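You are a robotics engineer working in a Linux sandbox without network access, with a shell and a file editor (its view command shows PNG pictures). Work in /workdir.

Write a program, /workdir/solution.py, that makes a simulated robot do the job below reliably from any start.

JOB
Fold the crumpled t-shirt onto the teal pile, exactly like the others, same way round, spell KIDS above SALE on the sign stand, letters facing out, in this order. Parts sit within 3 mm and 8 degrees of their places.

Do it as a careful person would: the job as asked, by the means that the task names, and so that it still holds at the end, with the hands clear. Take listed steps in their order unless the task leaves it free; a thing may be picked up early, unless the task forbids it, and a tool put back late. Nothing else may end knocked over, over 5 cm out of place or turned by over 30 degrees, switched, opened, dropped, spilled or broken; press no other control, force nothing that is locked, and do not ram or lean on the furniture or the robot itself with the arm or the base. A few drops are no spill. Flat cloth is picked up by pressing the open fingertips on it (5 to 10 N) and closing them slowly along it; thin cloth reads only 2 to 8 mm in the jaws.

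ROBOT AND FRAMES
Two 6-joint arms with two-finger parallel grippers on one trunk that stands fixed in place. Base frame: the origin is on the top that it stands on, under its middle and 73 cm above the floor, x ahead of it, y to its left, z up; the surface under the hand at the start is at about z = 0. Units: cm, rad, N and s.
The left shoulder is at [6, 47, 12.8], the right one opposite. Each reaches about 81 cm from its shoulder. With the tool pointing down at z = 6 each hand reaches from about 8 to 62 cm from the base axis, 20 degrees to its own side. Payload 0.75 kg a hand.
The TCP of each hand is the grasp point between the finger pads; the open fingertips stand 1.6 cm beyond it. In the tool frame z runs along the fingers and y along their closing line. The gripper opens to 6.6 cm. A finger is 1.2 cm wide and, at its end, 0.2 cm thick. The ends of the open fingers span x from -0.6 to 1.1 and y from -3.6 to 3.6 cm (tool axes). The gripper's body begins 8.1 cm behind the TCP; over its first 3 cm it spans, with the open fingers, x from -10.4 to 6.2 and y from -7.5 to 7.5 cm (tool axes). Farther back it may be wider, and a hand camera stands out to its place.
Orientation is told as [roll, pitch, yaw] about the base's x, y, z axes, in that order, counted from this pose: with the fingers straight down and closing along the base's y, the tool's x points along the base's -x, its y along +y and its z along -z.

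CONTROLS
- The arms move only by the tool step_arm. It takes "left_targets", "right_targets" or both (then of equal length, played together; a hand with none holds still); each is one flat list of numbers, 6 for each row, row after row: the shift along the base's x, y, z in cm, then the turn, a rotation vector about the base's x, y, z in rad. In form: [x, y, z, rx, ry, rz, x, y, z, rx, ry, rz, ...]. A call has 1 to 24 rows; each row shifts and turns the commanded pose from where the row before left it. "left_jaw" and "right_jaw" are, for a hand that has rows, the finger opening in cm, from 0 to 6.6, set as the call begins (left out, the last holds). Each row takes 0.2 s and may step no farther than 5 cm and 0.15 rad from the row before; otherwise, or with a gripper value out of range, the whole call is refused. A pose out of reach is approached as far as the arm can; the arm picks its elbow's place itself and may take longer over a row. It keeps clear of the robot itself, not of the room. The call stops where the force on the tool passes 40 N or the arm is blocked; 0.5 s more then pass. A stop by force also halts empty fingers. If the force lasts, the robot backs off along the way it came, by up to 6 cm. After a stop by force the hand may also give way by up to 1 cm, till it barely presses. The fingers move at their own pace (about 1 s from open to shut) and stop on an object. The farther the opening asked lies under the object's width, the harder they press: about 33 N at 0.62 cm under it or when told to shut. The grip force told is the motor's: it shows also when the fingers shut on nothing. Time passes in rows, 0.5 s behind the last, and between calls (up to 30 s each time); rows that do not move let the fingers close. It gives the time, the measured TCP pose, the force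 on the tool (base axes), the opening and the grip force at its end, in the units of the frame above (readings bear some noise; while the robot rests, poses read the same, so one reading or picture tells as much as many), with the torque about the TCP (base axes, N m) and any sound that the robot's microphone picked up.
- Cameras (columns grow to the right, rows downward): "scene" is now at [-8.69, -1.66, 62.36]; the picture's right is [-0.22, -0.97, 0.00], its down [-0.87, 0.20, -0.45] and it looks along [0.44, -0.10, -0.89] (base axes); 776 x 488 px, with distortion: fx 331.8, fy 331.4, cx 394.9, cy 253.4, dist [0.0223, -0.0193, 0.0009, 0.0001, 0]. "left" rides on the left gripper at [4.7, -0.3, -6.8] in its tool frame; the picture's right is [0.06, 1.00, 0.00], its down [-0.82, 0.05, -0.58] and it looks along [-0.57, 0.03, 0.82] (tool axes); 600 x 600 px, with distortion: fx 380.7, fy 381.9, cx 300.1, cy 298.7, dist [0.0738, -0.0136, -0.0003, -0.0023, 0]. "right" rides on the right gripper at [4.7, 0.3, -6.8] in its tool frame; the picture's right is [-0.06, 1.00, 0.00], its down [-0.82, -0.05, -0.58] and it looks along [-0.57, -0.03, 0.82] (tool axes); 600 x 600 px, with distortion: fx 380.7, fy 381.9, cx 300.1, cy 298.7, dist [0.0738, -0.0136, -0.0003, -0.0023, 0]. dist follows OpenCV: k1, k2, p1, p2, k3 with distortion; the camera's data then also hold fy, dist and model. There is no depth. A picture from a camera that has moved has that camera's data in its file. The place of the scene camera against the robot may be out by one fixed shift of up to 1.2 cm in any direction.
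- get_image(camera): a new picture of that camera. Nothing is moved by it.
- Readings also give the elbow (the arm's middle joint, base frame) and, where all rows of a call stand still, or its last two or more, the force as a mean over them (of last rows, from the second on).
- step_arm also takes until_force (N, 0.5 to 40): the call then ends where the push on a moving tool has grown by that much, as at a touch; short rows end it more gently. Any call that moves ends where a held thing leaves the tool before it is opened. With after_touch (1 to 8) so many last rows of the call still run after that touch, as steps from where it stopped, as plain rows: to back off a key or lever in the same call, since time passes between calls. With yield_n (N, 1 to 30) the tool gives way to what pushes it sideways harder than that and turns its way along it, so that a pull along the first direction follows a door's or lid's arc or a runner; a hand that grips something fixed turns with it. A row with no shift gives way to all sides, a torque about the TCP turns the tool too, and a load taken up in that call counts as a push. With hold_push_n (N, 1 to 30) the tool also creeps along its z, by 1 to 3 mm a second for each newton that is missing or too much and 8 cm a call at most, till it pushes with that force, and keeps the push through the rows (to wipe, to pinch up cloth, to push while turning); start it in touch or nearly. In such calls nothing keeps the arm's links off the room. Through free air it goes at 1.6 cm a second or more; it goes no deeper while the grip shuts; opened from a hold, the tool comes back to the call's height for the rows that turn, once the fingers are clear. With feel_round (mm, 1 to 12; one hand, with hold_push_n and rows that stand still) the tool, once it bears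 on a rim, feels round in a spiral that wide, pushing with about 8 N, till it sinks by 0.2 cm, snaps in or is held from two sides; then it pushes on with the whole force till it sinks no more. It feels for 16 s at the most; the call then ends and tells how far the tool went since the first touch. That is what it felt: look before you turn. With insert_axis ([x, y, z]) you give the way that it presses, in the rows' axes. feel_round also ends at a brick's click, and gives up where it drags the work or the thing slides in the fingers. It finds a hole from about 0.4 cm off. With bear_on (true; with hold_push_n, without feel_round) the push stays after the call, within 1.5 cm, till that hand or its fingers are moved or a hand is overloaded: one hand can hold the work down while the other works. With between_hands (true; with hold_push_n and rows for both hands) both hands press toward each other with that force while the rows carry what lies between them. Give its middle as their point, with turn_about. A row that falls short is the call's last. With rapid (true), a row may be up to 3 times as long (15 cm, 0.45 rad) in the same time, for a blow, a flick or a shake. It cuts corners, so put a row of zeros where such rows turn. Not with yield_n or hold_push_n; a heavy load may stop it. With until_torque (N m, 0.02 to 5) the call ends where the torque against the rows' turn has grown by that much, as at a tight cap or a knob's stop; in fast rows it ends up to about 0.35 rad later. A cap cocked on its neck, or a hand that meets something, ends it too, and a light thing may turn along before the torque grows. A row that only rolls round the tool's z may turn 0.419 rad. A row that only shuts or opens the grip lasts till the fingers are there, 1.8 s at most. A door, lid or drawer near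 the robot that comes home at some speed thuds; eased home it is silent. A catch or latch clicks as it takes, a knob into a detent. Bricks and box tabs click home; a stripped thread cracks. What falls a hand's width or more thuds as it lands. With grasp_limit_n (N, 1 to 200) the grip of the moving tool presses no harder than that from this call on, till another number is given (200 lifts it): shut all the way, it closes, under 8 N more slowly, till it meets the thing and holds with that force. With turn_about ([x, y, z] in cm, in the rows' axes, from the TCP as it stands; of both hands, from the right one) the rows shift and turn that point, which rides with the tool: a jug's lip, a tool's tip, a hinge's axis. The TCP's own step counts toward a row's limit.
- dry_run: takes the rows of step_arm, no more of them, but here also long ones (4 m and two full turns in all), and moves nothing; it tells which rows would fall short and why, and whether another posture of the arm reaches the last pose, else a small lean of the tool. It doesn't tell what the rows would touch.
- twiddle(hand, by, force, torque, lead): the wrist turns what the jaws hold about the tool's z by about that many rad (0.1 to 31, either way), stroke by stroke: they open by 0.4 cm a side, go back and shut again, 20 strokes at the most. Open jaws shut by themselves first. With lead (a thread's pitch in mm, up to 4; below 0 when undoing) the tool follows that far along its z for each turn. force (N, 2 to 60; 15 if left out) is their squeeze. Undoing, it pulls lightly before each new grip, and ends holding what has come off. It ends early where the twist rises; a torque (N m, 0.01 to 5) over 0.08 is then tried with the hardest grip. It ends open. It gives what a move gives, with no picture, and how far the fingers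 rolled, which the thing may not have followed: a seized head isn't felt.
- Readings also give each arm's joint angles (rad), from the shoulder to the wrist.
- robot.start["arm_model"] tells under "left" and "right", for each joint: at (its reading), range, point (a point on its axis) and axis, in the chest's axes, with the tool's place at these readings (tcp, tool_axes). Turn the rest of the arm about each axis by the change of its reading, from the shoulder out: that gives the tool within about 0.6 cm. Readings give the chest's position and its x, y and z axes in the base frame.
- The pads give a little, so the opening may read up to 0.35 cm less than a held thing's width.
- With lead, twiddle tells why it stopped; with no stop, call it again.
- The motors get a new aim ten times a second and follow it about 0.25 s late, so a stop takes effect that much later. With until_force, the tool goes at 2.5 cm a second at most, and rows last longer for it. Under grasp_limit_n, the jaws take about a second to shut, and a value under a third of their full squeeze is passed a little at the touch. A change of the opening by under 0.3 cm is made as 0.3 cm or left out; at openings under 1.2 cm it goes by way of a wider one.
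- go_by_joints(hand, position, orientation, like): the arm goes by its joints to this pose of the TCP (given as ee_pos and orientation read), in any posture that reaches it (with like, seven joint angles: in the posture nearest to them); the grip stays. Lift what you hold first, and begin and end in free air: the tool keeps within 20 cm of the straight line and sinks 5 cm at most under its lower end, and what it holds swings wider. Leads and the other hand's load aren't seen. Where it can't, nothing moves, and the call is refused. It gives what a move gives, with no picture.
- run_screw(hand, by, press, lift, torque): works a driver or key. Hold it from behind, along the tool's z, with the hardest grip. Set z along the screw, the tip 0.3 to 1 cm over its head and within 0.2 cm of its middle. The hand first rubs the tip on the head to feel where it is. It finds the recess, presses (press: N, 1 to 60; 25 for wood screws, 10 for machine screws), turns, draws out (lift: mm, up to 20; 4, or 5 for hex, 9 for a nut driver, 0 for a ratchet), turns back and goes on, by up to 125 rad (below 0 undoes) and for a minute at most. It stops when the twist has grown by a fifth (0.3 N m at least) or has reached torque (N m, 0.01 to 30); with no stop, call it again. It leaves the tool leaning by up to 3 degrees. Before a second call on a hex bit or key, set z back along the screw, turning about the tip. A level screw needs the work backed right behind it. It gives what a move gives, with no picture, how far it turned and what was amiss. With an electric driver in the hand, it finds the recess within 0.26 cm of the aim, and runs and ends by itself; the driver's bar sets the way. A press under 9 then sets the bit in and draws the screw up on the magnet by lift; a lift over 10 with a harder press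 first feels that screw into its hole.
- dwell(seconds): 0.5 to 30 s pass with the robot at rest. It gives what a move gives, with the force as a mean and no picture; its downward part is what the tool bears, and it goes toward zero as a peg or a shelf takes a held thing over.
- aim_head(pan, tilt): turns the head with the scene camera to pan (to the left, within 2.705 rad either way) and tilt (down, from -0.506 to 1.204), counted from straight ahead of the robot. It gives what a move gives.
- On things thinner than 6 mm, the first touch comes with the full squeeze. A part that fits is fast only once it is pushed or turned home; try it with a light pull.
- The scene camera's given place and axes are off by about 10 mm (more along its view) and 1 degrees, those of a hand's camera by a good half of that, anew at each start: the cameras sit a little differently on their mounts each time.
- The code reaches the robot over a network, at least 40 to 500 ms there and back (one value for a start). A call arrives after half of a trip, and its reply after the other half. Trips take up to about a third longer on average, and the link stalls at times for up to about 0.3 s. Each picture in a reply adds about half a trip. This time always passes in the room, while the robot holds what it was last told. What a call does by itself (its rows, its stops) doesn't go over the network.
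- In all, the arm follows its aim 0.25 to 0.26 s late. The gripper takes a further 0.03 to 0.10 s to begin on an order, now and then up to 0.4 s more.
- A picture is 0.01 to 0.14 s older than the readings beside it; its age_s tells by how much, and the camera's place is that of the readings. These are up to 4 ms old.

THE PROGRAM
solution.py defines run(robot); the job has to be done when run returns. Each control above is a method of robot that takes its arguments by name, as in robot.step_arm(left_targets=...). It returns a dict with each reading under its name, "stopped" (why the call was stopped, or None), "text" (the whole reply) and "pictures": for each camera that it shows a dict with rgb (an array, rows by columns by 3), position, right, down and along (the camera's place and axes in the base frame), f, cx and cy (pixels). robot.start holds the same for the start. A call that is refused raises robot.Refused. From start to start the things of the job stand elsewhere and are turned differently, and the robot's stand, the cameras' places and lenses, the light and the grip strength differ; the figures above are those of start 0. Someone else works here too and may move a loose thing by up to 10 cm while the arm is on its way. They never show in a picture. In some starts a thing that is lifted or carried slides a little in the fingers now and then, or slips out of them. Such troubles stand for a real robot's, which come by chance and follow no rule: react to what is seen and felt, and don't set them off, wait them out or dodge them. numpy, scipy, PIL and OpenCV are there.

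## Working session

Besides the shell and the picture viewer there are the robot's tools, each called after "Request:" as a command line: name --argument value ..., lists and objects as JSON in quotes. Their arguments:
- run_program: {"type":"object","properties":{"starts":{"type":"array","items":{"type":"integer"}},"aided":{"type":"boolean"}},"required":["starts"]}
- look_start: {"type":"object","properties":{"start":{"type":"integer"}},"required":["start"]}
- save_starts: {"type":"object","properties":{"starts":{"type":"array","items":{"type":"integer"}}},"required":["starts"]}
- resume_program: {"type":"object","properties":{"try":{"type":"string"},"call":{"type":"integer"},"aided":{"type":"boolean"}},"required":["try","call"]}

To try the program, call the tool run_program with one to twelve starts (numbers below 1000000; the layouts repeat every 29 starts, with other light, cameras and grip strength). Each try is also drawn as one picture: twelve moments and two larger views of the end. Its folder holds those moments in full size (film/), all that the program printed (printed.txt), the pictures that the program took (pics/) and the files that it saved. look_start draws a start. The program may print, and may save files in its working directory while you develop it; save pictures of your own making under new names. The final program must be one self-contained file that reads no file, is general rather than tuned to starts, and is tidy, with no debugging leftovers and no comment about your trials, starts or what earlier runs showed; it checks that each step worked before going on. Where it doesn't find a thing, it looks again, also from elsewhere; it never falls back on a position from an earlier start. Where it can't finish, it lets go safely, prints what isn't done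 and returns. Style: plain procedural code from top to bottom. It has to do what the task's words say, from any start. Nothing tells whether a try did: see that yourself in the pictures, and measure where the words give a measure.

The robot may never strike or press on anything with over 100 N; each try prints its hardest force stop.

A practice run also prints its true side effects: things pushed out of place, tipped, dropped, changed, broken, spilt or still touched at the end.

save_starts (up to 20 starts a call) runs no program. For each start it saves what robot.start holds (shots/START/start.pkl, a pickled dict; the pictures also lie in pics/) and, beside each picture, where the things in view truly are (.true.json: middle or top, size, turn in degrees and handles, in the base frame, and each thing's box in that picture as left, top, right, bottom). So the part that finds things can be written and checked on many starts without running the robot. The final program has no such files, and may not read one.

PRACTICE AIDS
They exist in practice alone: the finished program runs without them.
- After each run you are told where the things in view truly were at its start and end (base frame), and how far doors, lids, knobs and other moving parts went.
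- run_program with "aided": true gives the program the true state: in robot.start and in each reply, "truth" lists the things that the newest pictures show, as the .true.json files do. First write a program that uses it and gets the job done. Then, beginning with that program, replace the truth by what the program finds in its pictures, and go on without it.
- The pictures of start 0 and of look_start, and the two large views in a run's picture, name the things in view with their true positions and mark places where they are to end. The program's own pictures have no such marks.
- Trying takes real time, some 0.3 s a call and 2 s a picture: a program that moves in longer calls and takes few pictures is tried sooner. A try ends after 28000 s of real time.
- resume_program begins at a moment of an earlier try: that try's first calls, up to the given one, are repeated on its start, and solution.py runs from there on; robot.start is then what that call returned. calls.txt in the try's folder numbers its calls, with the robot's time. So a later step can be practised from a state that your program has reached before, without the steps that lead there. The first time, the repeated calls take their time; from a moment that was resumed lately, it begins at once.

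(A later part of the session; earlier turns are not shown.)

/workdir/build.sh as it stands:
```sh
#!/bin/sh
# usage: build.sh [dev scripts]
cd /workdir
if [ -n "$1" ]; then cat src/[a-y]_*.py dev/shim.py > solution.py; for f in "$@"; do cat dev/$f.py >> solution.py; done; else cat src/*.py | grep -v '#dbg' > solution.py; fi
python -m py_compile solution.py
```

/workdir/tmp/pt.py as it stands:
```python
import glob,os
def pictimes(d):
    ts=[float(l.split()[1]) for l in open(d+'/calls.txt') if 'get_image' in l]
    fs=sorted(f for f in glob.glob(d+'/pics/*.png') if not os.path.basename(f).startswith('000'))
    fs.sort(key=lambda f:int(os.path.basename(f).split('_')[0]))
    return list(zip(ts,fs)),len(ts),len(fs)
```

Request:
run_program --starts '[307,309,322,328,302,320,300,325]'

```text
start 307: the program ran to its end; ended at 421 s after 309 calls; force stops 0; side effects: none; picture: runs/073_start307/film.png
truly, at the start (base frame, cm): teal t-shirt middle [30.2, 1.9, 3.0], its own corners (two of the hem, then the upper outer ends) [[31.0, -5.2, 0.2], [30.4, 0.3, 0.1], [40.4, 5.5, 0.1], [22.7, -4.1, 0.1]], the middle of its top edge [32.9, 10.6, 0.4], 20% lying open; sign stand middle [37.5, 31.5, 2.7], turned -90.0 degrees; letter block middle [39.9, -30.4, 2.0], turned -87.0 degrees; letter block middle [35.7, -34.1, 2.0], turned 2.0 degrees; letter block middle [39.9, -40.8, 2.0], turned -99.0 degrees; letter block middle [33.1, -25.2, 2.0], turned -83.0 degrees; letter block middle [33.1, -40.8, 2.0], turned -83.0 degrees; letter block middle [39.9, -35.6, 2.0], turned -83.0 degrees; letter block middle [33.1, -30.4, 2.0], turned -99.0 degrees; letter block middle [39.9, -25.2, 2.0], turned -99.0 degrees; letter tray middle [36.5,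 -33.0, 0.6], turned -90.0 degrees; orange shorts middle [56.7, -37.9, 3.6], its own corners (two of the hem, then the upper outer ends) [[61.5, -41.9, 0.5], [59.5, -30.9, 0.5], [61.8, -29.2, 3.0], [65.8, -42.2, 0.9]], the middle of its top edge [57.5, -29.4, 4.9], 19% lying open; sorting tub middle [56.5, -37.0, 3.0], turned -90.0 degrees
truly, at the end (base frame, cm): teal t-shirt middle [58.9, 5.7, 3.4], its own corners (two of the hem, then the upper outer ends) [[62.3, -2.5, 0.2], [61.6, 1.9, 1.2], [64.0, 10.1, 0.1], [51.2, 6.2, 0.1]], the middle of its top edge [56.8, 9.3, 0.5], 16% lying open; sign stand middle [38.1, 31.8, 2.7], turned -93.0 degrees; letter block middle [35.6, 36.8, 2.3], turned -95.0 degrees; letter block middle [35.4, 33.7, 2.3], turned -93.0 degrees; letter block middle [35.2, 30.4, 2.3], turned -94.0 degrees; letter block middle [35.0, 27.2, 2.3], turned -95.0 degrees; letter block middle [41.2, 36.4, 6.1], turned -94.0 degrees; letter block middle [40.9, 33.2, 6.1], turned -94.0 degrees; letter block middle [40.8, 30.0, 6.1], turned -94.0 degrees; letter block middle [40.6, 26.8, 6.1], turned -94.0 degrees; folded teal t-shirt middle [32.3, 51.3, 3.1], turned -89.0 degrees; folded teal t-shirt middle [32.5, 50.9, 1.0], turned -90.0 degrees; letter tray middle [36.5, -33.0, 0.6], turned -90.0 degrees; orange shorts middle [56.7, -37.9, 3.6], its own corners (two of the hem, then the upper outer ends) [[61.5, -41.9, 0.5], [59.5, -30.9, 0.5], [61.8, -29.2, 3.0], [65.8, -42.2, 0.9]], the middle of its top edge [57.5, -29.4, 4.9], 19% lying open; sorting tub middle [56.5, -37.0, 3.0], turned -90.0 degrees

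start 309: the program ran to its end; ended at 503 s after 289 calls; force stops 0; side effects: none; picture: runs/073_start309/film.png
truly, at the start (base frame, cm): teal t-shirt middle [30.2, 1.9, 3.0], its own corners (two of the hem, then the upper outer ends) [[31.0, -5.2, 0.2], [30.4, 0.3, 0.1], [40.4, 5.5, 0.1], [22.7, -4.1, 0.1]], the middle of its top edge [32.9, 10.6, 0.4], 20% lying open; sign stand middle [36.5, 28.6, 2.7], turned 110.0 degrees; letter block middle [39.0, -32.1, 2.0], turned -91.0 degrees; letter block middle [31.8, -36.8, 2.0], turned -91.0 degrees; letter block middle [38.2, -42.5, 2.0], turned -103.0 degrees; letter block middle [32.6, -26.4, 2.0], turned -87.0 degrees; letter block middle [24.8, -36.0, 1.5], turned -82.0 degrees; letter block middle [38.6, -37.3, 2.0], turned -87.0 degrees; letter block middle [35.0, -31.4, 2.0], turned 39.0 degrees; letter block middle [39.4, -26.9, 2.0], turned -103.0 degrees; letter tray middle [35.4, -34.4, 0.6], turned -94.0 degrees; orange shorts middle [56.7, -37.9, 3.6], its own corners (two of the hem, then the upper outer ends) [[61.5, -41.9, 0.5], [59.5, -30.9, 0.5], [61.8, -29.2, 3.0], [65.8, -42.2, 0.9]], the middle of its top edge [57.5, -29.4, 4.9], 19% lying open; sorting tub middle [56.5, -37.0, 3.0], turned -90.0 degrees
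truly, at the end (base frame, cm): teal t-shirt middle [58.8, 5.0, 3.3], its own corners (two of the hem, then the upper outer ends) [[63.0, -2.3, 0.2], [61.6, -0.2, 1.9], [62.4, 9.5, 0.1], [48.7, 10.9, 0.1]], the middle of its top edge [57.4, 6.5, 0.4], 17% lying open; sign stand middle [37.7, 28.3, 2.7], turned 107.0 degrees; letter block middle [33.7, 32.2, 6.1], turned 107.0 degrees; letter block middle [40.8, 27.5, 2.3], turned 107.0 degrees; letter block middle [39.9, 30.6, 2.3], turned 106.0 degrees; letter block middle [38.9, 33.7, 2.3], turned 106.0 degrees; letter block middle [36.5, 22.9, 6.1], turned 107.0 degrees; letter block middle [35.5, 26.0, 6.1], turned 106.0 degrees; letter block middle [34.5, 29.0, 6.1], turned 107.0 degrees; letter block middle [41.7, 24.4, 2.3], turned 107.0 degrees; folded teal t-shirt middle [31.5, 50.7, 3.1], turned -92.0 degrees; folded teal t-shirt middle [31.7, 50.0, 1.0], turned -94.0 degrees; letter tray middle [35.4, -34.4, 0.6], turned -94.0 degrees; orange shorts middle [56.7, -37.9, 3.6], its own corners (two of the hem, then the upper outer ends) [[61.5, -41.9, 0.5], [59.5, -30.9, 0.5], [61.8, -29.2, 3.0], [65.8, -42.2, 0.9]], the middle of its top edge [57.5, -29.4, 4.9], 19% lying open; sorting tub middle [57.0, 45.1, 3.0], turned -89.0 degrees; sorting tub middle [56.5, -37.0, 3.0], turned -90.0 degrees

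start 322: the program ran to its end; ended at 357 s after 291 calls; force stops 2, the hardest at 40 N; side effects: none; picture: runs/073_start322/film.png
truly, at the start (base frame, cm): teal t-shirt middle [32.8, -4.9, 3.0], its own corners (two of the hem, then the upper outer ends) [[32.0, 2.2, 0.2], [32.6, -3.3, 0.1], [22.6, -8.5, 0.1], [40.3, 1.1, 0.1]], the middle of its top edge [30.1, -13.6, 0.4], 20% lying open; sign stand middle [36.2, 25.8, 2.7], turned -87.0 degrees; letter block middle [39.9, -35.4, 2.0], turned -87.0 degrees; letter block middle [33.1, -40.6, 2.0], turned -87.0 degrees; letter block middle [39.9, -45.8, 2.0], turned -99.0 degrees; letter block middle [33.1, -30.2, 2.0], turned -83.0 degrees; letter block middle [27.8, -43.1, 1.5], turned -61.0 degrees; letter block middle [39.9, -40.6, 2.0], turned -83.0 degrees; letter block middle [33.1, -35.4, 2.0], turned -99.0 degrees; letter block middle [39.9, -30.2, 2.0], turned -99.0 degrees; letter tray middle [36.5, -38.0, 0.6], turned -90.0 degrees; orange shorts middle [56.7, -42.9, 3.6], its own corners (two of the hem, then the upper outer ends) [[61.5, -46.9, 0.5], [59.5, -35.9, 0.5], [61.8, -34.2, 3.0], [65.8, -47.2, 0.9]], the middle of its top edge [57.5, -34.4, 4.9], 19% lying open; sorting tub middle [56.5, -42.0, 3.0], turned -90.0 degrees
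truly, at the end (base frame, cm): teal t-shirt middle [55.0, 0.8, 3.1], its own corners (two of the hem, then the upper outer ends) [[52.0, 9.2, 0.2], [52.5, 2.8, 1.1], [43.9, -4.5, 0.1], [63.7, 1.3, 0.1]], the middle of its top edge [60.7, -2.9, 0.2], 19% lying open; sign stand middle [37.6, 26.2, 2.7], turned -87.0 degrees; letter block middle [34.6, 30.9, 2.3], turned -87.0 degrees; letter block middle [34.8, 27.6, 2.3], turned -87.0 degrees; letter block middle [35.0, 24.5, 2.3], turned -88.0 degrees; letter block middle [35.1, 21.3, 2.3], turned -88.0 degrees; letter block middle [40.2, 31.1, 6.1], turned -87.0 degrees; letter block middle [40.3, 27.9, 6.1], turned -87.0 degrees; letter block middle [40.5, 24.7, 6.1], turned -87.0 degrees; letter block middle [40.6, 21.5, 6.1], turned -87.0 degrees; folded teal t-shirt middle [31.9, 46.6, 3.1], turned -88.0 degrees; folded teal t-shirt middle [32.3, 46.3, 1.0], turned -89.0 degrees; letter tray middle [36.5, -38.0, 0.6], turned -90.0 degrees; orange shorts middle [56.7, -42.9, 3.6], its own corners (two of the hem, then the upper outer ends) [[61.5, -46.9, 0.5], [59.5, -35.9, 0.5], [61.8, -34.2, 3.0], [65.8, -47.2, 0.9]], the middle of its top edge [57.5, -34.4, 4.9], 19% lying open; sorting tub middle [56.5, -42.0, 3.0], turned -90.0 degrees

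start 328: the program ran to its end; ended at 639 s after 487 calls; force stops 0; side effects: none; picture: runs/073_start328/film.png
truly, at the start (base frame, cm): teal t-shirt middle [30.2, -3.1, 3.0], its own corners (two of the hem, then the upper outer ends) [[31.0, -10.2, 0.2], [30.4, -4.7, 0.1], [40.4, 0.5, 0.1], [22.7, -9.1, 0.1]], the middle of its top edge [32.9, 5.6, 0.4], 20% lying open; sign stand middle [32.6, 25.3, 2.7], turned -70.0 degrees; letter block middle [39.9, -35.4, 2.0], turned -87.0 degrees; letter block middle [33.1, -40.6, 2.0], turned -87.0 degrees; letter block middle [39.9, -45.8, 2.0], turned -99.0 degrees; letter block middle [33.1, -30.2, 2.0], turned -83.0 degrees; letter block middle [25.6, -36.3, 1.5], turned 43.0 degrees; letter block middle [39.9, -40.6, 2.0], turned -83.0 degrees; letter block middle [33.1, -35.4, 2.0], turned -99.0 degrees; letter block middle [39.9, -30.2, 2.0], turned -99.0 degrees; folded teal t-shirt middle [32.3, 46.3, 3.1], turned -89.0 degrees; folded teal t-shirt middle [32.5, 45.9, 1.0], turned -90.0 degrees; letter tray middle [36.5, -38.0, 0.6], turned -90.0 degrees; sorting tub middle [58.8, 40.8, 3.0], turned -84.0 degrees; orange shorts middle [56.7, -42.9, 3.6], its own corners (two of the hem, then the upper outer ends) [[61.5, -46.9, 0.5], [59.5, -35.9, 0.5], [61.8, -34.2, 3.0], [65.8, -47.2, 0.9]], the middle of its top edge [57.5, -34.4, 4.9], 19% lying open; sorting tub middle [56.5, -42.0, 3.0], turned -90.0 degrees
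truly, at the end (base frame, cm): teal t-shirt middle [54.0, -0.3, 2.5], its own corners (two of the hem, then the upper outer ends) [[57.4, -9.5, 0.2], [56.5, -6.3, 0.9], [64.0, 1.9, 0.1], [44.6, 5.8, 0.1]], the middle of its top edge [54.8, 5.5, 0.2], 25% lying open; sign stand middle [26.2, -3.1, 2.7], turned -91.0 degrees; letter block middle [28.9, -8.0, 6.1], turned -91.0 degrees; letter block middle [23.4, -1.4, 2.3], turned -91.0 degrees; letter block middle [26.3, -30.8, 1.1], turned 148.0 degrees; letter block middle [32.6, -29.8, 2.0], turned -85.0 degrees; letter block middle [29.1, 1.6, 6.1], turned -92.0 degrees; letter block middle [29.0, -1.6, 6.1], turned -91.0 degrees; letter block middle [29.0, -4.8, 6.1], turned -91.0 degrees; letter block middle [23.5, 1.7, 2.3], turned -92.0 degrees; letter tray middle [35.7, -37.7, 0.6], turned -92.0 degrees; folded teal t-shirt middle [32.3, 46.3, 3.1], turned -89.0 degrees; folded teal t-shirt middle [32.5, 45.9, 1.0], turned -90.0 degrees; sorting tub middle [56.5, -42.0, 3.0], turned -90.0 degrees; orange shorts middle [56.7, -42.9, 3.6], its own corners (two of the hem, then the upper outer ends) [[61.5, -46.9, 0.5], [59.5, -35.9, 0.5], [61.8, -34.2, 3.0], [65.8, -47.2, 0.9]], the middle of its top edge [57.5, -34.4, 4.9], 19% lying open

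start 302: the program ran to its end; ended at 378 s after 296 calls; force stops 0; side effects: none; picture: runs/073_start302/film.png
truly, at the start (base frame, cm): teal t-shirt middle [30.2, 1.9, 3.0], its own corners (two of the hem, then the upper outer ends) [[31.0, -5.2, 0.2], [30.4, 0.3, 0.1], [40.4, 5.5, 0.1], [22.7, -4.1, 0.1]], the middle of its top edge [32.9, 10.6, 0.4], 20% lying open; sign stand middle [36.2, 28.7, 2.7], turned 173.0 degrees; letter block middle [39.9, -30.4, 2.0], turned -87.0 degrees; letter block middle [33.1, -35.6, 2.0], turned -87.0 degrees; letter block middle [39.9, -40.8, 2.0], turned -99.0 degrees; letter block middle [33.1, -25.2, 2.0], turned -83.0 degrees; letter block middle [26.5, -33.1, 1.5], turned -10.0 degrees; letter block middle [39.9, -35.6, 2.0], turned -83.0 degrees; letter block middle [33.1, -30.4, 2.0], turned -99.0 degrees; letter block middle [39.9, -25.2, 2.0], turned -99.0 degrees; letter tray middle [36.5, -33.0, 0.6], turned -90.0 degrees; orange shorts middle [56.7, -37.9, 3.6], its own corners (two of the hem, then the upper outer ends) [[61.5, -41.9, 0.5], [59.5, -30.9, 0.5], [61.8, -29.2, 3.0], [65.8, -42.2, 0.9]], the middle of its top edge [57.5, -29.4, 4.9], 19% lying open; sorting tub middle [56.5, -37.0, 3.0], turned -90.0 degrees
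truly, at the end (base frame, cm): teal t-shirt middle [59.6, 5.9, 3.3], its own corners (two of the hem, then the upper outer ends) [[62.1, 3.4, 0.1], [63.4, 5.9, 0.2], [58.6, 13.3, 0.1], [54.7, -1.5, 0.1]], the middle of its top edge [54.8, 11.5, 0.4], 17% lying open; sign stand middle [36.3, 28.0, 2.7], turned 178.0 degrees; letter block middle [31.4, 25.4, 6.1], turned 178.0 degrees; letter block middle [38.0, 30.7, 2.3], turned 177.0 degrees; letter block middle [34.7, 30.9, 2.3], turned 178.0 degrees; letter block middle [31.6, 30.9, 2.3], turned 178.0 degrees; letter block middle [41.0, 25.0, 6.1], turned 178.0 degrees; letter block middle [37.7, 25.2, 6.1], turned 178.0 degrees; letter block middle [34.6, 25.3, 6.1], turned 178.0 degrees; letter block middle [41.2, 30.5, 2.3], turned 178.0 degrees; folded teal t-shirt middle [31.6, 50.8, 3.1], turned -81.0 degrees; folded teal t-shirt middle [32.0, 51.0, 1.0], turned -83.0 degrees; letter tray middle [36.5, -33.0, 0.6], turned -90.0 degrees; orange shorts middle [56.7, -37.9, 3.6], its own corners (two of the hem, then the upper outer ends) [[61.5, -41.9, 0.5], [59.5, -30.9, 0.5], [61.8, -29.2, 3.0], [65.8, -42.2, 0.9]], the middle of its top edge [57.5, -29.4, 4.9], 19% lying open; sorting tub middle [56.5, -37.0, 3.0], turned -90.0 degrees

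start 320: the program ran to its end; ended at 412 s after 340 calls; force stops 0; side effects: none; picture: runs/073_start320/film.png
truly, at the start (base frame, cm): teal t-shirt middle [30.2, -3.1, 3.0], its own corners (two of the hem, then the upper outer ends) [[31.0, -10.2, 0.2], [30.4, -4.7, 0.1], [40.4, 0.5, 0.1], [22.7, -9.1, 0.1]], the middle of its top edge [32.9, 5.6, 0.4], 20% lying open; sign stand middle [37.5, 26.5, 2.7], turned -90.0 degrees; letter block middle [37.1, -35.7, 2.0], turned -10.0 degrees; letter block middle [33.1, -40.6, 2.0], turned -87.0 degrees; letter block middle [39.9, -45.8, 2.0], turned -99.0 degrees; letter block middle [33.1, -30.2, 2.0], turned -83.0 degrees; letter block middle [25.1, -45.0, 1.5], turned -104.0 degrees; letter block middle [41.1, -34.5, 2.0], turned 168.0 degrees; letter block middle [33.1, -35.4, 2.0], turned -99.0 degrees; letter block middle [39.9, -30.2, 2.0], turned -99.0 degrees; letter tray middle [36.5, -38.0, 0.6], turned -90.0 degrees; orange shorts middle [56.7, -42.9, 3.6], its own corners (two of the hem, then the upper outer ends) [[61.5, -46.9, 0.5], [59.5, -35.9, 0.5], [61.8, -34.2, 3.0], [65.8, -47.2, 0.9]], the middle of its top edge [57.5, -34.4, 4.9], 19% lying open; sorting tub middle [56.5, -42.0, 3.0], turned -90.0 degrees
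truly, at the end (base frame, cm): teal t-shirt middle [55.6, 3.6, 2.9], its own corners (two of the hem, then the upper outer ends) [[57.0, -5.3, 0.2], [56.9, -3.1, 1.6], [64.0, 5.7, 0.1], [45.6, 4.5, 0.1]], the middle of its top edge [55.6, 7.3, 0.1], 21% lying open; sign stand middle [38.1, 26.1, 2.7], turned -90.0 degrees; letter block middle [40.9, 21.3, 6.1], turned -90.0 degrees; letter block middle [35.3, 27.7, 2.3], turned -90.0 degrees; letter block middle [35.3, 24.4, 2.3], turned -90.0 degrees; letter block middle [35.3, 21.3, 2.3], turned -91.0 degrees; letter block middle [40.8, 30.9, 6.1], turned -90.0 degrees; letter block middle [40.9, 27.7, 6.1], turned -90.0 degrees; letter block middle [40.9, 24.5, 6.1], turned -90.0 degrees; letter block middle [35.3, 30.8, 2.3], turned -90.0 degrees; folded teal t-shirt middle [31.4, 46.3, 3.1], turned -88.0 degrees; folded teal t-shirt middle [31.8, 46.0, 1.0], turned -90.0 degrees; letter tray middle [36.5, -38.0, 0.6], turned -90.0 degrees; orange shorts middle [56.7, -42.9, 3.6], its own corners (two of the hem, then the upper outer ends) [[61.5, -46.9, 0.5], [59.5, -35.9, 0.5], [61.8, -34.2, 3.0], [65.8, -47.2, 0.9]], the middle of its top edge [57.5, -34.4, 4.9], 19% lying open; sorting tub middle [56.5, -42.0, 3.0], turned -90.0 degrees

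start 300: the program ran to its end; ended at 379 s after 309 calls; force stops 0; side effects: none; picture: runs/073_start300/film.png
truly, at the start (base frame, cm): teal t-shirt middle [30.2, 1.9, 3.0], its own corners (two of the hem, then the upper outer ends) [[31.0, -5.2, 0.2], [30.4, 0.3, 0.1], [40.4, 5.5, 0.1], [22.7, -4.1, 0.1]], the middle of its top edge [32.9, 10.6, 0.4], 20% lying open; sign stand middle [35.3, 30.7, 2.7], turned -79.0 degrees; letter block middle [39.9, -30.4, 2.0], turned -87.0 degrees; letter block middle [33.1, -35.6, 2.0], turned -87.0 degrees; letter block middle [39.9, -40.8, 2.0], turned -99.0 degrees; letter block middle [33.1, -25.2, 2.0], turned -83.0 degrees; letter block middle [25.6, -35.7, 1.5], turned 48.0 degrees; letter block middle [39.9, -35.6, 2.0], turned -83.0 degrees; letter block middle [31.5, -30.7, 2.0], turned -23.0 degrees; letter block middle [39.9, -25.2, 2.0], turned -99.0 degrees; letter tray middle [36.5, -33.0, 0.6], turned -90.0 degrees; orange shorts middle [56.7, -37.9, 3.6], its own corners (two of the hem, then the upper outer ends) [[61.5, -41.9, 0.5], [59.5, -30.9, 0.5], [61.8, -29.2, 3.0], [65.8, -42.2, 0.9]], the middle of its top edge [57.5, -29.4, 4.9], 19% lying open; sorting tub middle [56.5, -37.0, 3.0], turned -90.0 degrees
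truly, at the end (base frame, cm): teal t-shirt middle [58.8, 5.7, 3.5], its own corners (two of the hem, then the upper outer ends) [[62.8, -0.2, 0.1], [60.3, 1.7, 1.3], [63.9, 10.4, 0.1], [52.5, 5.6, 0.1]], the middle of its top edge [56.6, 9.4, 0.5], 16% lying open; sign stand middle [35.2, 30.3, 2.7], turned -76.0 degrees; letter block middle [31.4, 34.3, 2.3], turned -77.0 degrees; letter block middle [32.1, 31.1, 2.3], turned -77.0 degrees; letter block middle [32.9, 28.1, 2.3], turned -77.0 degrees; letter block middle [33.7, 25.0, 2.3], turned -77.0 degrees; letter block middle [36.8, 35.7, 6.1], turned -76.0 degrees; letter block middle [37.6, 32.5, 6.1], turned -76.0 degrees; letter block middle [38.3, 29.4, 6.1], turned -77.0 degrees; letter block middle [39.1, 26.3, 6.1], turned -76.0 degrees; folded teal t-shirt middle [31.9, 52.5, 3.1], turned -89.0 degrees; folded teal t-shirt middle [32.1, 52.0, 1.0], turned -90.0 degrees; letter tray middle [36.2, -33.1, 0.6], turned -89.0 degrees; orange shorts middle [56.7, -37.9, 3.6], its own corners (two of the hem, then the upper outer ends) [[61.5, -41.9, 0.5], [59.5, -30.9, 0.5], [61.8, -29.2, 3.0], [65.8, -42.2, 0.9]], the middle of its top edge [57.5, -29.4, 4.9], 19% lying open

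start 325: the program ran to its end; ended at 440 s after 331 calls; force stops 0; side effects: none; picture: runs/073_start325/film.png
truly, at the start (base frame, cm): teal t-shirt middle [32.8, -9.9, 3.0], its own corners (two of the hem, then the upper outer ends) [[32.0, -2.8, 0.2], [32.6, -8.3, 0.1], [22.6, -13.5, 0.1], [40.3, -3.9, 0.1]], the middle of its top edge [30.1, -18.6, 0.4], 20% lying open; sign stand middle [33.5, 22.6, 2.7], turned -178.0 degrees; letter block middle [39.9, -40.4, 2.0], turned -87.0 degrees; letter block middle [33.1, -45.6, 2.0], turned -87.0 degrees; letter block middle [39.9, -50.8, 2.0], turned -99.0 degrees; letter block middle [33.1, -35.2, 2.0], turned -83.0 degrees; letter block middle [25.1, -48.3, 1.5], turned 51.0 degrees; letter block middle [39.9, -45.6, 2.0], turned -83.0 degrees; letter block middle [33.1, -40.4, 2.0], turned -99.0 degrees; letter block middle [39.9, -35.2, 2.0], turned -99.0 degrees; folded teal t-shirt middle [31.7, 41.2, 3.1], turned -85.0 degrees; letter tray middle [36.5, -43.0, 0.6], turned -90.0 degrees; folded teal t-shirt middle [32.1, 41.0, 1.0], turned -87.0 degrees; orange shorts middle [56.7, -47.9, 3.6], its own corners (two of the hem, then the upper outer ends) [[61.5, -51.9, 0.5], [59.5, -40.9, 0.5], [61.8, -39.2, 3.0], [65.8, -52.2, 0.9]], the middle of its top edge [57.5, -39.4, 4.9], 19% lying open; sorting tub middle [56.5, -47.0, 3.0], turned -90.0 degrees; sorting tub middle [61.2, 32.3, 3.0], turned -95.0 degrees
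truly, at the end (base frame, cm): teal t-shirt middle [50.9, -0.1, 2.7], its own corners (two of the hem, then the upper outer ends) [[45.2, 3.2, 0.3], [46.9, -3.6, 2.3], [43.6, -6.3, 0.1], [48.7, 8.8, 0.1]], the middle of its top edge [57.0, -5.5, 0.2], 18% lying open; sign stand middle [34.6, 22.0, 2.7], turned -175.0 degrees; letter block middle [29.9, 18.9, 6.1], turned -175.0 degrees; letter block middle [35.9, 24.9, 2.3], turned -175.0 degrees; letter block middle [32.8, 24.7, 2.3], turned -175.0 degrees; letter block middle [29.6, 24.5, 2.3], turned -176.0 degrees; letter block middle [39.5, 19.7, 6.1], turned -175.0 degrees; letter block middle [36.4, 19.5, 6.1], turned -175.0 degrees; letter block middle [33.1, 19.2, 6.1], turned -175.0 degrees; letter block middle [39.2, 25.2, 2.3], turned -175.0 degrees; folded teal t-shirt middle [31.7, 41.2, 3.1], turned -85.0 degrees; folded teal t-shirt middle [32.1, 41.0, 1.0], turned -87.0 degrees; letter tray middle [36.5, -43.0, 0.6], turned -90.0 degrees; orange shorts middle [56.7, -47.9, 3.6], its own corners (two of the hem, then the upper outer ends) [[61.5, -51.9, 0.5], [59.5, -40.9, 0.5], [61.8, -39.2, 3.0], [65.8, -52.2, 0.9]], the middle of its top edge [57.5, -39.4, 4.9], 19% lying open; sorting tub middle [56.5, -47.0, 3.0], turned -90.0 degrees
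```

```bash
cd /workdir; ./build.sh; cd runs; for d in 073_start*; do echo "== $d"; grep -E "\] (the |Stopped|Done|refound|STOP|read)" $d/log.txt | cut -c1-130 | awk '/\] read/{printf "%s:%s ",$3,$4; next}{print}'; done
```

```text
== 073_start300
K:0.9200000166893005 I:0.949999988079071 D:0.9599999785423279 S:0.9300000071525574 S:0.9399999976158142 A:0.8999999761581421 L:0.9599999785423279 E:0.8299999833106995 [379] Done.
== 073_start302
K:0.9100000262260437 I:0.9800000190734863 D:0.9100000262260437 S:0.8199999928474426 S:0.8899999856948853 A:0.9200000166893005 L:0.9200000166893005 E:0.9100000262260437 [378] Done.
== 073_start307
[129] refound K [32.94, -41.85, -0.11, 1.81, 0.02, -0.09] 0.0
[294] refound A [36.64, -35.14, 0.29, 3.32, 0.04, -0.08] 0.02
[326] refound L [40.34, -41.33, 0.01, 7.84, 0.06, -0.03] 0.09
K:0.8899999856948853 I:0.9399999976158142 D:0.800000011920929 S:0.699999988079071 S:0.8899999856948853 A:0.9300000071525574 L:0.9399999976158142 E:0.9399999976158142 [421] Done.
== 073_start309
[45] the stand is not where it was
K:0.5899999737739563 I:0.8799999952316284 D:0.9300000071525574 S:0.8999999761581421 S:0.9399999976158142 A:0.9100000262260437 L:0.9399999976158142 E:0.8500000238418579 [503] Done.
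== 073_start320
[64] STOP  ['row 19 (row 19: the arm is stretched; short by 0.3 cm and 0.087 rad)'] [53.35, 3.65, 42.67, -1.23, 0.77, -0.79]
[67] STOP  ['row 9 (row 9: the arm is stretched; short by 0.1 cm and 0.105 rad)'] [54.75, 4.57, 43.53, -1.22, 0.83, -0.8]
[69] STOP  ['row 9 (row 9: the arm is stretched; short by 0.1 cm and 0.105 rad)'] [54.69, 4.81, 43.8, -1.22, 0.84, -0.79]
[72] STOP  ['row 7 (row 7: the arm is stretched; short by 0.1 cm and 0.087 rad)'] [54.84, 4.71, 43.91, -1.21, 0.85, -0.79]
[72] STOP  ['row 1 (row 1: the arm is stretched; short by 0.2 cm and 0.122 rad)'] [54.8, 4.76, 44.02, -1.21, 0.85, -0.79]
[74] STOP  ['row 1 (row 1: the arm is stretched; short by 0.2 cm and 0.122 rad)'] [55.35, 4.31, 42.15, -1.21, 0.83, -0.77]
[150] refound L [40.59, -45.85, 0.39, 1.42, 0.05, -0.02] 0.03
[150] the block is not where it was
[331] the block is not where it was
K:0.9399999976158142 I:0.9800000190734863 D:0.9100000262260437 S:0.9100000262260437 S:0.9200000166893005 A:0.8999999761581421 L:0.9599999785423279 E:0.9300000071525574 [412] Done.
== 073_start322
[97] STOP  ['row 19 (row 19: the arm is stretched; short by 0.3 cm and 0.087 rad)'] [52.95, 2.95, 43.83, -1.24, 0.8, -0.83]
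[98] STOP  ['row 1 (row 1: the arm is stretched; short by 0.6 cm and 0.122 rad)'] [53.06, 2.83, 43.24, -1.24, 0.79, -0.82]
[98] STOP  ['row 1 (row 1: the arm is stretched; short by 0.5 cm and 0.105 rad)'] [53.43, 2.55, 40.77, -1.23, 0.74, -0.78]
[99] STOP  ['row 1 (row 1: the arm is stretched; short by 1.1 cm and 0.087 rad)'] [53.61, 2.45, 40.76, -1.23, 0.75, -0.78]
[100] STOP  ['row 1 (row 1: the arm is stretched; short by 1.0 cm and 0.087 rad)'] [53.29, 2.78, 41.67, -1.23, 0.75, -0.79]
[101] STOP  ['row 1 (row 1: the arm is stretched; short by 0.8 cm and 0.105 rad)'] [53.39, 2.67, 40.48, -1.23, 0.73, -0.77]
[102] STOP stopped in row 1 (left hand): F at 40 N  [] [53.39, 2.76, 39.18, -1.23, 0.7, -0.74]
[103] STOP stopped in row 1 (left hand): F at 40 N  [] [53.77, 2.37, 37.41, -1.23, 0.67, -0.72]
K:0.9200000166893005 I:0.949999988079071 D:0.699999988079071 S:0.6899999976158142 S:0.8799999952316284 A:0.9399999976158142 L:0.949999988079071 E:0.9200000166893005 [357] Done.
== 073_start325
[71] STOP  ['row 17 (row 17: the arm is stretched; short by 0.4 cm and 0.105 rad)'] [49.8, 1.46, 44.8, -1.26, 0.73, -0.88]
[73] STOP  ['row 7 (row 7: the arm is stretched; short by 0.1 cm and 0.087 rad)'] [50.88, 1.81, 44.88, -1.26, 0.75, -0.89]
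[76] STOP  ['row 8 (row 8: the arm is stretched; short by 0.1 cm and 0.122 rad)'] [51.28, 2.03, 44.69, -1.25, 0.77, -0.87]
[78] STOP  ['row 8 (row 8: the arm is stretched; short by 0.1 cm and 0.122 rad)'] [51.38, 2.06, 44.67, -1.25, 0.78, -0.86]
[81] STOP  ['row 8 (row 8: the arm is stretched; short by 0.1 cm and 0.105 rad)'] [51.33, 2.18, 44.54, -1.25, 0.77, -0.86]
[83] STOP  ['row 7 (row 7: the arm is stretched; short by 0.1 cm and 0.087 rad)'] [51.27, 1.94, 44.53, -1.25, 0.77, -0.87]
[322] the block is not where it was
K:0.949999988079071 I:0.9800000190734863 D:0.9300000071525574 S:0.8199999928474426 S:0.8999999761581421 A:0.9100000262260437 L:0.9300000071525574 E:0.8899999856948853 [440] Done.
== 073_start328
[64] STOP  ['row 21 (row 21: the arm is stretched; short by 0.3 cm and 0.122 rad)'] [53.21, 2.35, 43.05, -1.21, 0.79, -0.83]
[64] STOP  ['row 1 (row 1: the arm is stretched; short by 0.5 cm and 0.122 rad)'] [53.12, 2.41, 43.39, -1.21, 0.8, -0.84]
[65] STOP  ['row 1 (row 1: the arm is stretched; short by 0.4 cm and 0.14 rad)'] [53.13, 2.41, 43.39, -1.21, 0.8, -0.84]
[66] STOP  ['row 1 (row 1: the arm is stretched; short by 0.5 cm and 0.14 rad)'] [53.13, 2.42, 43.39, -1.21, 0.8, -0.84]
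[67] STOP  ['row 1 (row 1: the arm is stretched; short by 0.5 cm and 0.14 rad)'] [53.13, 2.42, 43.39, -1.21, 0.8, -0.84]
[68] STOP  ['row 1 (row 1: the arm is stretched; short by 0.4 cm and 0.14 rad)'] [53.14, 2.42, 43.39, -1.21, 0.8, -0.84]
[180] the block is not where it was
[229] the block is not where it was
[259] the block is not where it was
[287] the block is not where it was
[356] the block is not where it was
[393] refound S [39.38, -30.34, 0.41, 1.43, -0.1, 0.01] 0.0
[451] the block is not in the grip
[592] the block is not where it was
[615] the block is not where it was
[638] the block is not where it was
[639] Stopped the letter L is not set
```

```bash
cd /workdir; cat build.sh; grep -n "PATIENCE" -r src solution.py; wc -l solution.py; diff solution.py dev/final_073.py && echo same
```

```text
#!/bin/sh
# usage: build.sh [dev scripts]
cd /workdir
if [ -n "$1" ]; then cat src/[a-y]_*.py dev/shim.py > solution.py; for f in "$@"; do cat dev/$f.py >> solution.py; done; else cat src/*.py | grep -v '#dbg' > solution.py; fi
python -m py_compile solution.py
src/e_spread.py:7:PATIENCE = 6900
src/e_spread.py:12:    return itertools.takewhile(lambda _: time.monotonic() - S['began'] < PATIENCE, range(count))
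solution.py:614:PATIENCE = 6900
solution.py:619:    return itertools.takewhile(lambda _: time.monotonic() - S['began'] < PATIENCE, range(count))
1507 solution.py
same
```

```bash
cd /workdir/tmp; timeout 100 python fin.py 072; ls -la m.png; grep -n "not in the grip" -B25 -A12 ../runs/073_start328/log.txt | cut -c1-200 | head -80
```

```text
-rw-r--r-- 1 agent agent 1141811 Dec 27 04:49 m.png
171-[411] aim [0.07, -0.06, 1.47, -0.0, 0.01, -0.0] 0.73 [26.62, -4.57, 0.7, 1.57, -0.12, -0.06]
172-[413] held [0.01, 0.05, -2.96, 0.01, 0.0, 0.02] 0.94
173-[413] aim [0.07, 0.04, 0.24, 0.0, 0.01, -0.01] 0.7 [26.7, -4.57, 0.74, 1.56, -0.13, -0.06]
174-[415] hover [23.81, 0.24, 1.51, 1.56, -0.11, -0.04] 0.88 0.8500000238418579 0.8500000238418579 [-0.23, 0.12, 4.81]
175-[415] aim [-0.04, 0.06, -0.05, -0.0, 0.01, -0.01] 0.75 [26.55, -4.58, 0.67, 1.56, -0.12, -0.05]
176-[415] LETTER A
177-[419] hover [31.56, -39.73, -0.4, 1.64, -0.09, 0.03] 0.85 0.9100000262260437 0.9100000262260437 [0.72, 8.56, 13.16]
178-[422] hover [32.41, -40.13, 0.26, 1.65, -0.11, 0.02] 0.73 0.4699999988079071 0.4699999988079071 [0.46, 0.91, 6.0]
179-[424] hover [32.4, -40.06, 0.5, 1.63, -0.1, 0.02] 0.91 0.7599999904632568 0.7599999904632568 [-0.1, -0.1, 5.94]
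180-[427] grip right [33.09, -40.38, 3.53, 1.65, -0.11, 0.04] w 2.09 F [-0.5, -0.6, 2.7] aim [33.11, -40.3, 3.65]
181-[431] held [0.06, -0.03, -3.09, 0.01, 0.0, 0.0] 0.91
182-[431] aim [0.06, -0.52, 4.04, 0.0, 0.01, -0.0] 0.64 [26.18, -4.7, 0.33, 1.58, -0.12, -0.05]
183-[433] held [0.07, -0.0, -3.05, 0.01, 0.0, -0.0] 0.94
184-[433] aim [-0.25, 0.36, 1.33, 0.01, 0.02, 0.01] 0.71 [26.47, -4.5, 0.41, 1.57, -0.11, -0.06]
185-[435] held [0.08, -0.0, -3.06, 0.01, -0.0, 0.0] 0.89
186-[435] aim [0.08, 0.04, 1.25, 0.0, -0.01, -0.0] 0.69 [26.49, -4.53, 0.4, 1.57, -0.12, -0.06]
187-[436] held [0.08, 0.01, -3.01, 0.02, 0.0, 0.01] 0.93
188-[436] aim [0.03, 0.08, -0.08, 0.0, 0.01, -0.01] 0.65 [26.56, -4.5, 0.42, 1.57, -0.13, -0.06]
189-[439] hover [23.65, -2.89, 1.46, 1.58, -0.11, -0.05] 0.89 0.8399999737739563 0.8399999737739563 [-0.52, 0.21, 4.02]
190-[439] aim [-0.01, 0.04, -0.0, 0.0, 0.02, 0.0] 0.69 [26.41, -4.52, 0.47, 1.58, -0.1, -0.07]
191-[439] LETTER L
192-[443] hover [38.75, -44.99, -0.75, 1.42, -0.08, 0.03] 0.91 0.8999999761581421 0.8999999761581421 [0.3, 9.2, 11.65]
193-[446] hover [39.31, -44.95, -0.85, 1.44, -0.1, 0.04] 0.63 0.4099999964237213 0.550000011920929 [-0.03, 0.67, 6.68]
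194-[448] hover [39.55, -45.09, -0.89, 1.41, -0.08, 0.05] 0.51 0.1899999976158142 0.550000011920929 [0.13, 0.17, 6.1]
195-[451] grip right [40.08, -45.31, 2.24, 1.43, -0.09, 0.05] w 2.87 F [4.7, 0.2, 7.2] aim [39.88, -45.25, 2.3]
196:[451] the block is not in the grip
197-[461] stand [25.17, -5.2, 0.49, 1.58, -0.09, -0.04] 0.84
198-[467] see E [30.68, -29.59, 0.63, 1.58, -0.06, 0.03]
199-[480] see E [31.2, -30.45, 0.69, 1.69, -0.0, -0.0]
200-[489] see E [31.5, -31.39, -0.16, 1.71, -0.06, -0.02]
201-[504] see S [23.23, -0.52, 0.1, 1.58, -0.02, 0.02]
202-[504] see A [23.21, -3.85, 0.4, 1.57, -0.01, -0.01]
203-[504] see I [31.62, -3.13, 0.18, 4.69, -0.03, -0.03]
204-[508] cannot find the letter L
205-[520] stand [25.17, -5.22, 0.49, 1.58, -0.09, -0.04] 0.83
206-[526] see E [30.75, -29.6, 0.56, 1.6, 0.01, 0.03]
207-[538] see E [31.22, -30.44, 0.7, 1.68, 0.0, -0.0]
208-[547] see E [31.54, -31.31, -0.15, 1.71, -0.05, -0.02]
```

```bash
cd /workdir; sed -i 's/^PATIENCE = 6900/PATIENCE = 20000/' src/e_spread.py; ./build.sh; diff solution.py dev/final_073.py; diff solution.py dev/final_072.py; grep -nE "dbg|truth|dump|open\(|pickle|imwrite|np\.save|np\.load" solution.py; cp solution.py dev/final_last.py
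```

```text
614c614
< PATIENCE = 20000
---
> PATIENCE = 6900
193,194d192
<             # The measured roll is counted from the aim's, which has to be within half a turn of it.
<             S['aim'].update({h: tracks[h][min(first + 12, last)] for h in ways})
556c554
< def grip_stand(stand, goal, by):
---
> def grip_stand(stand, goal):
559,560c557
<     swing = azimuth(LEFT, goal) - azimuth(LEFT, by)
<     half, twist, _ = min(turns, key=lambda turn: max(abs(turn[1]), abs(turn[2]), abs(turn[2] + swing)))
---
>     half, twist, _ = min(turns, key=lambda turn: max(abs(turn[1]), abs(turn[2])))
584,585c581
<     trim = np.zeros(2)
<     for attempt in range(7):
---
>     for _ in range(5):
587,588c583
<         miss = (stand - goal)[:2]
<         if norm(miss) < min(3.2 + .3 * attempt, 4.6) and abs(wrap(stand[3] - goal[3])) < .25:
---
>         if norm((stand - goal)[:2]) < 3.2 and abs(wrap(stand[3] - goal[3])) < .25:
590,591d584
<         if attempt and norm(miss) < 7:
<             trim = np.clip(trim - .6 * miss, -2.2, 2.2)
593c586
<             half = grip_stand(stand, goal, by)
---
>             half = grip_stand(stand, goal)
595c588
<             end = np.r_[placed(STAND_GRIP, goal)[:2] + trim, start[2:]]
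---
>             end = np.r_[placed(STAND_GRIP, goal)[:2], start[2:]]
614c607
< PATIENCE = 20000
---
> PATIENCE = 6900
1317c1310
<     found, match = max((fit_edges(view, picture, BLOCK, shifted(block, [x, y, 0]), doubt * np.array([1, 1, 1, .15, .09, .09]))
---
>     block, match = max((fit_edges(view, picture, BLOCK, shifted(block, [x, y, 0]), doubt * np.array([1, 1, 1, .15, .09, .09]))
1319,1327c1312,1315
<     fits = read_top(view, found)
<     if match > .5 and max(fits.values()) < max(.8, fits[letter, 0] + .2):
<         return view, found
<     # The arm's readings are off by a different amount in each posture, so the block may show some way off.
<     for seen, found in see_blocks(view, placed([0, 0, 3], block), 4.5, finger_shapes(RIGHT)):
<         turn = wrap(found[3] - block[3], PI if letter in 'SI' else 2 * PI)
<         if seen == letter and abs(turn) < .3:
<             return view, np.r_[found[:3], block[3] + turn, found[4:]]
<     raise Trouble('the block is not where it was')
---
>     fits = read_top(view, block)
>     if match < .5 or max(fits.values()) > max(.8, fits[letter, 0] + .2):
>         raise Trouble('the block is not where it was')
>     return view, block
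1342,1346c1330,1331
<         hover = over_block(block, [0, 0, 3 if attempt else 3.5])
<         # A fingertip that has sagged to the block's top would tip it over in moving sideways.
<         if local(measured(RIGHT)[:3], block)[2] < BLOCK_GRIP[2] + 2.3:
<             move(RIGHT, S['aim'][RIGHT] + 2 * UP, step=2)
<         move(RIGHT, *[hover + 3.2 * UP] * (attempt == 0), hover, step=3, jaw=3.5)
---
>         hover = over_block(block, [0, 0, 2.7])
>         move(RIGHT, *[hover + 4 * UP] * (attempt == 0), hover, step=3, jaw=3.5)
1456c1441
<         for _ in range(6):
---
>         for _ in range(4):
```

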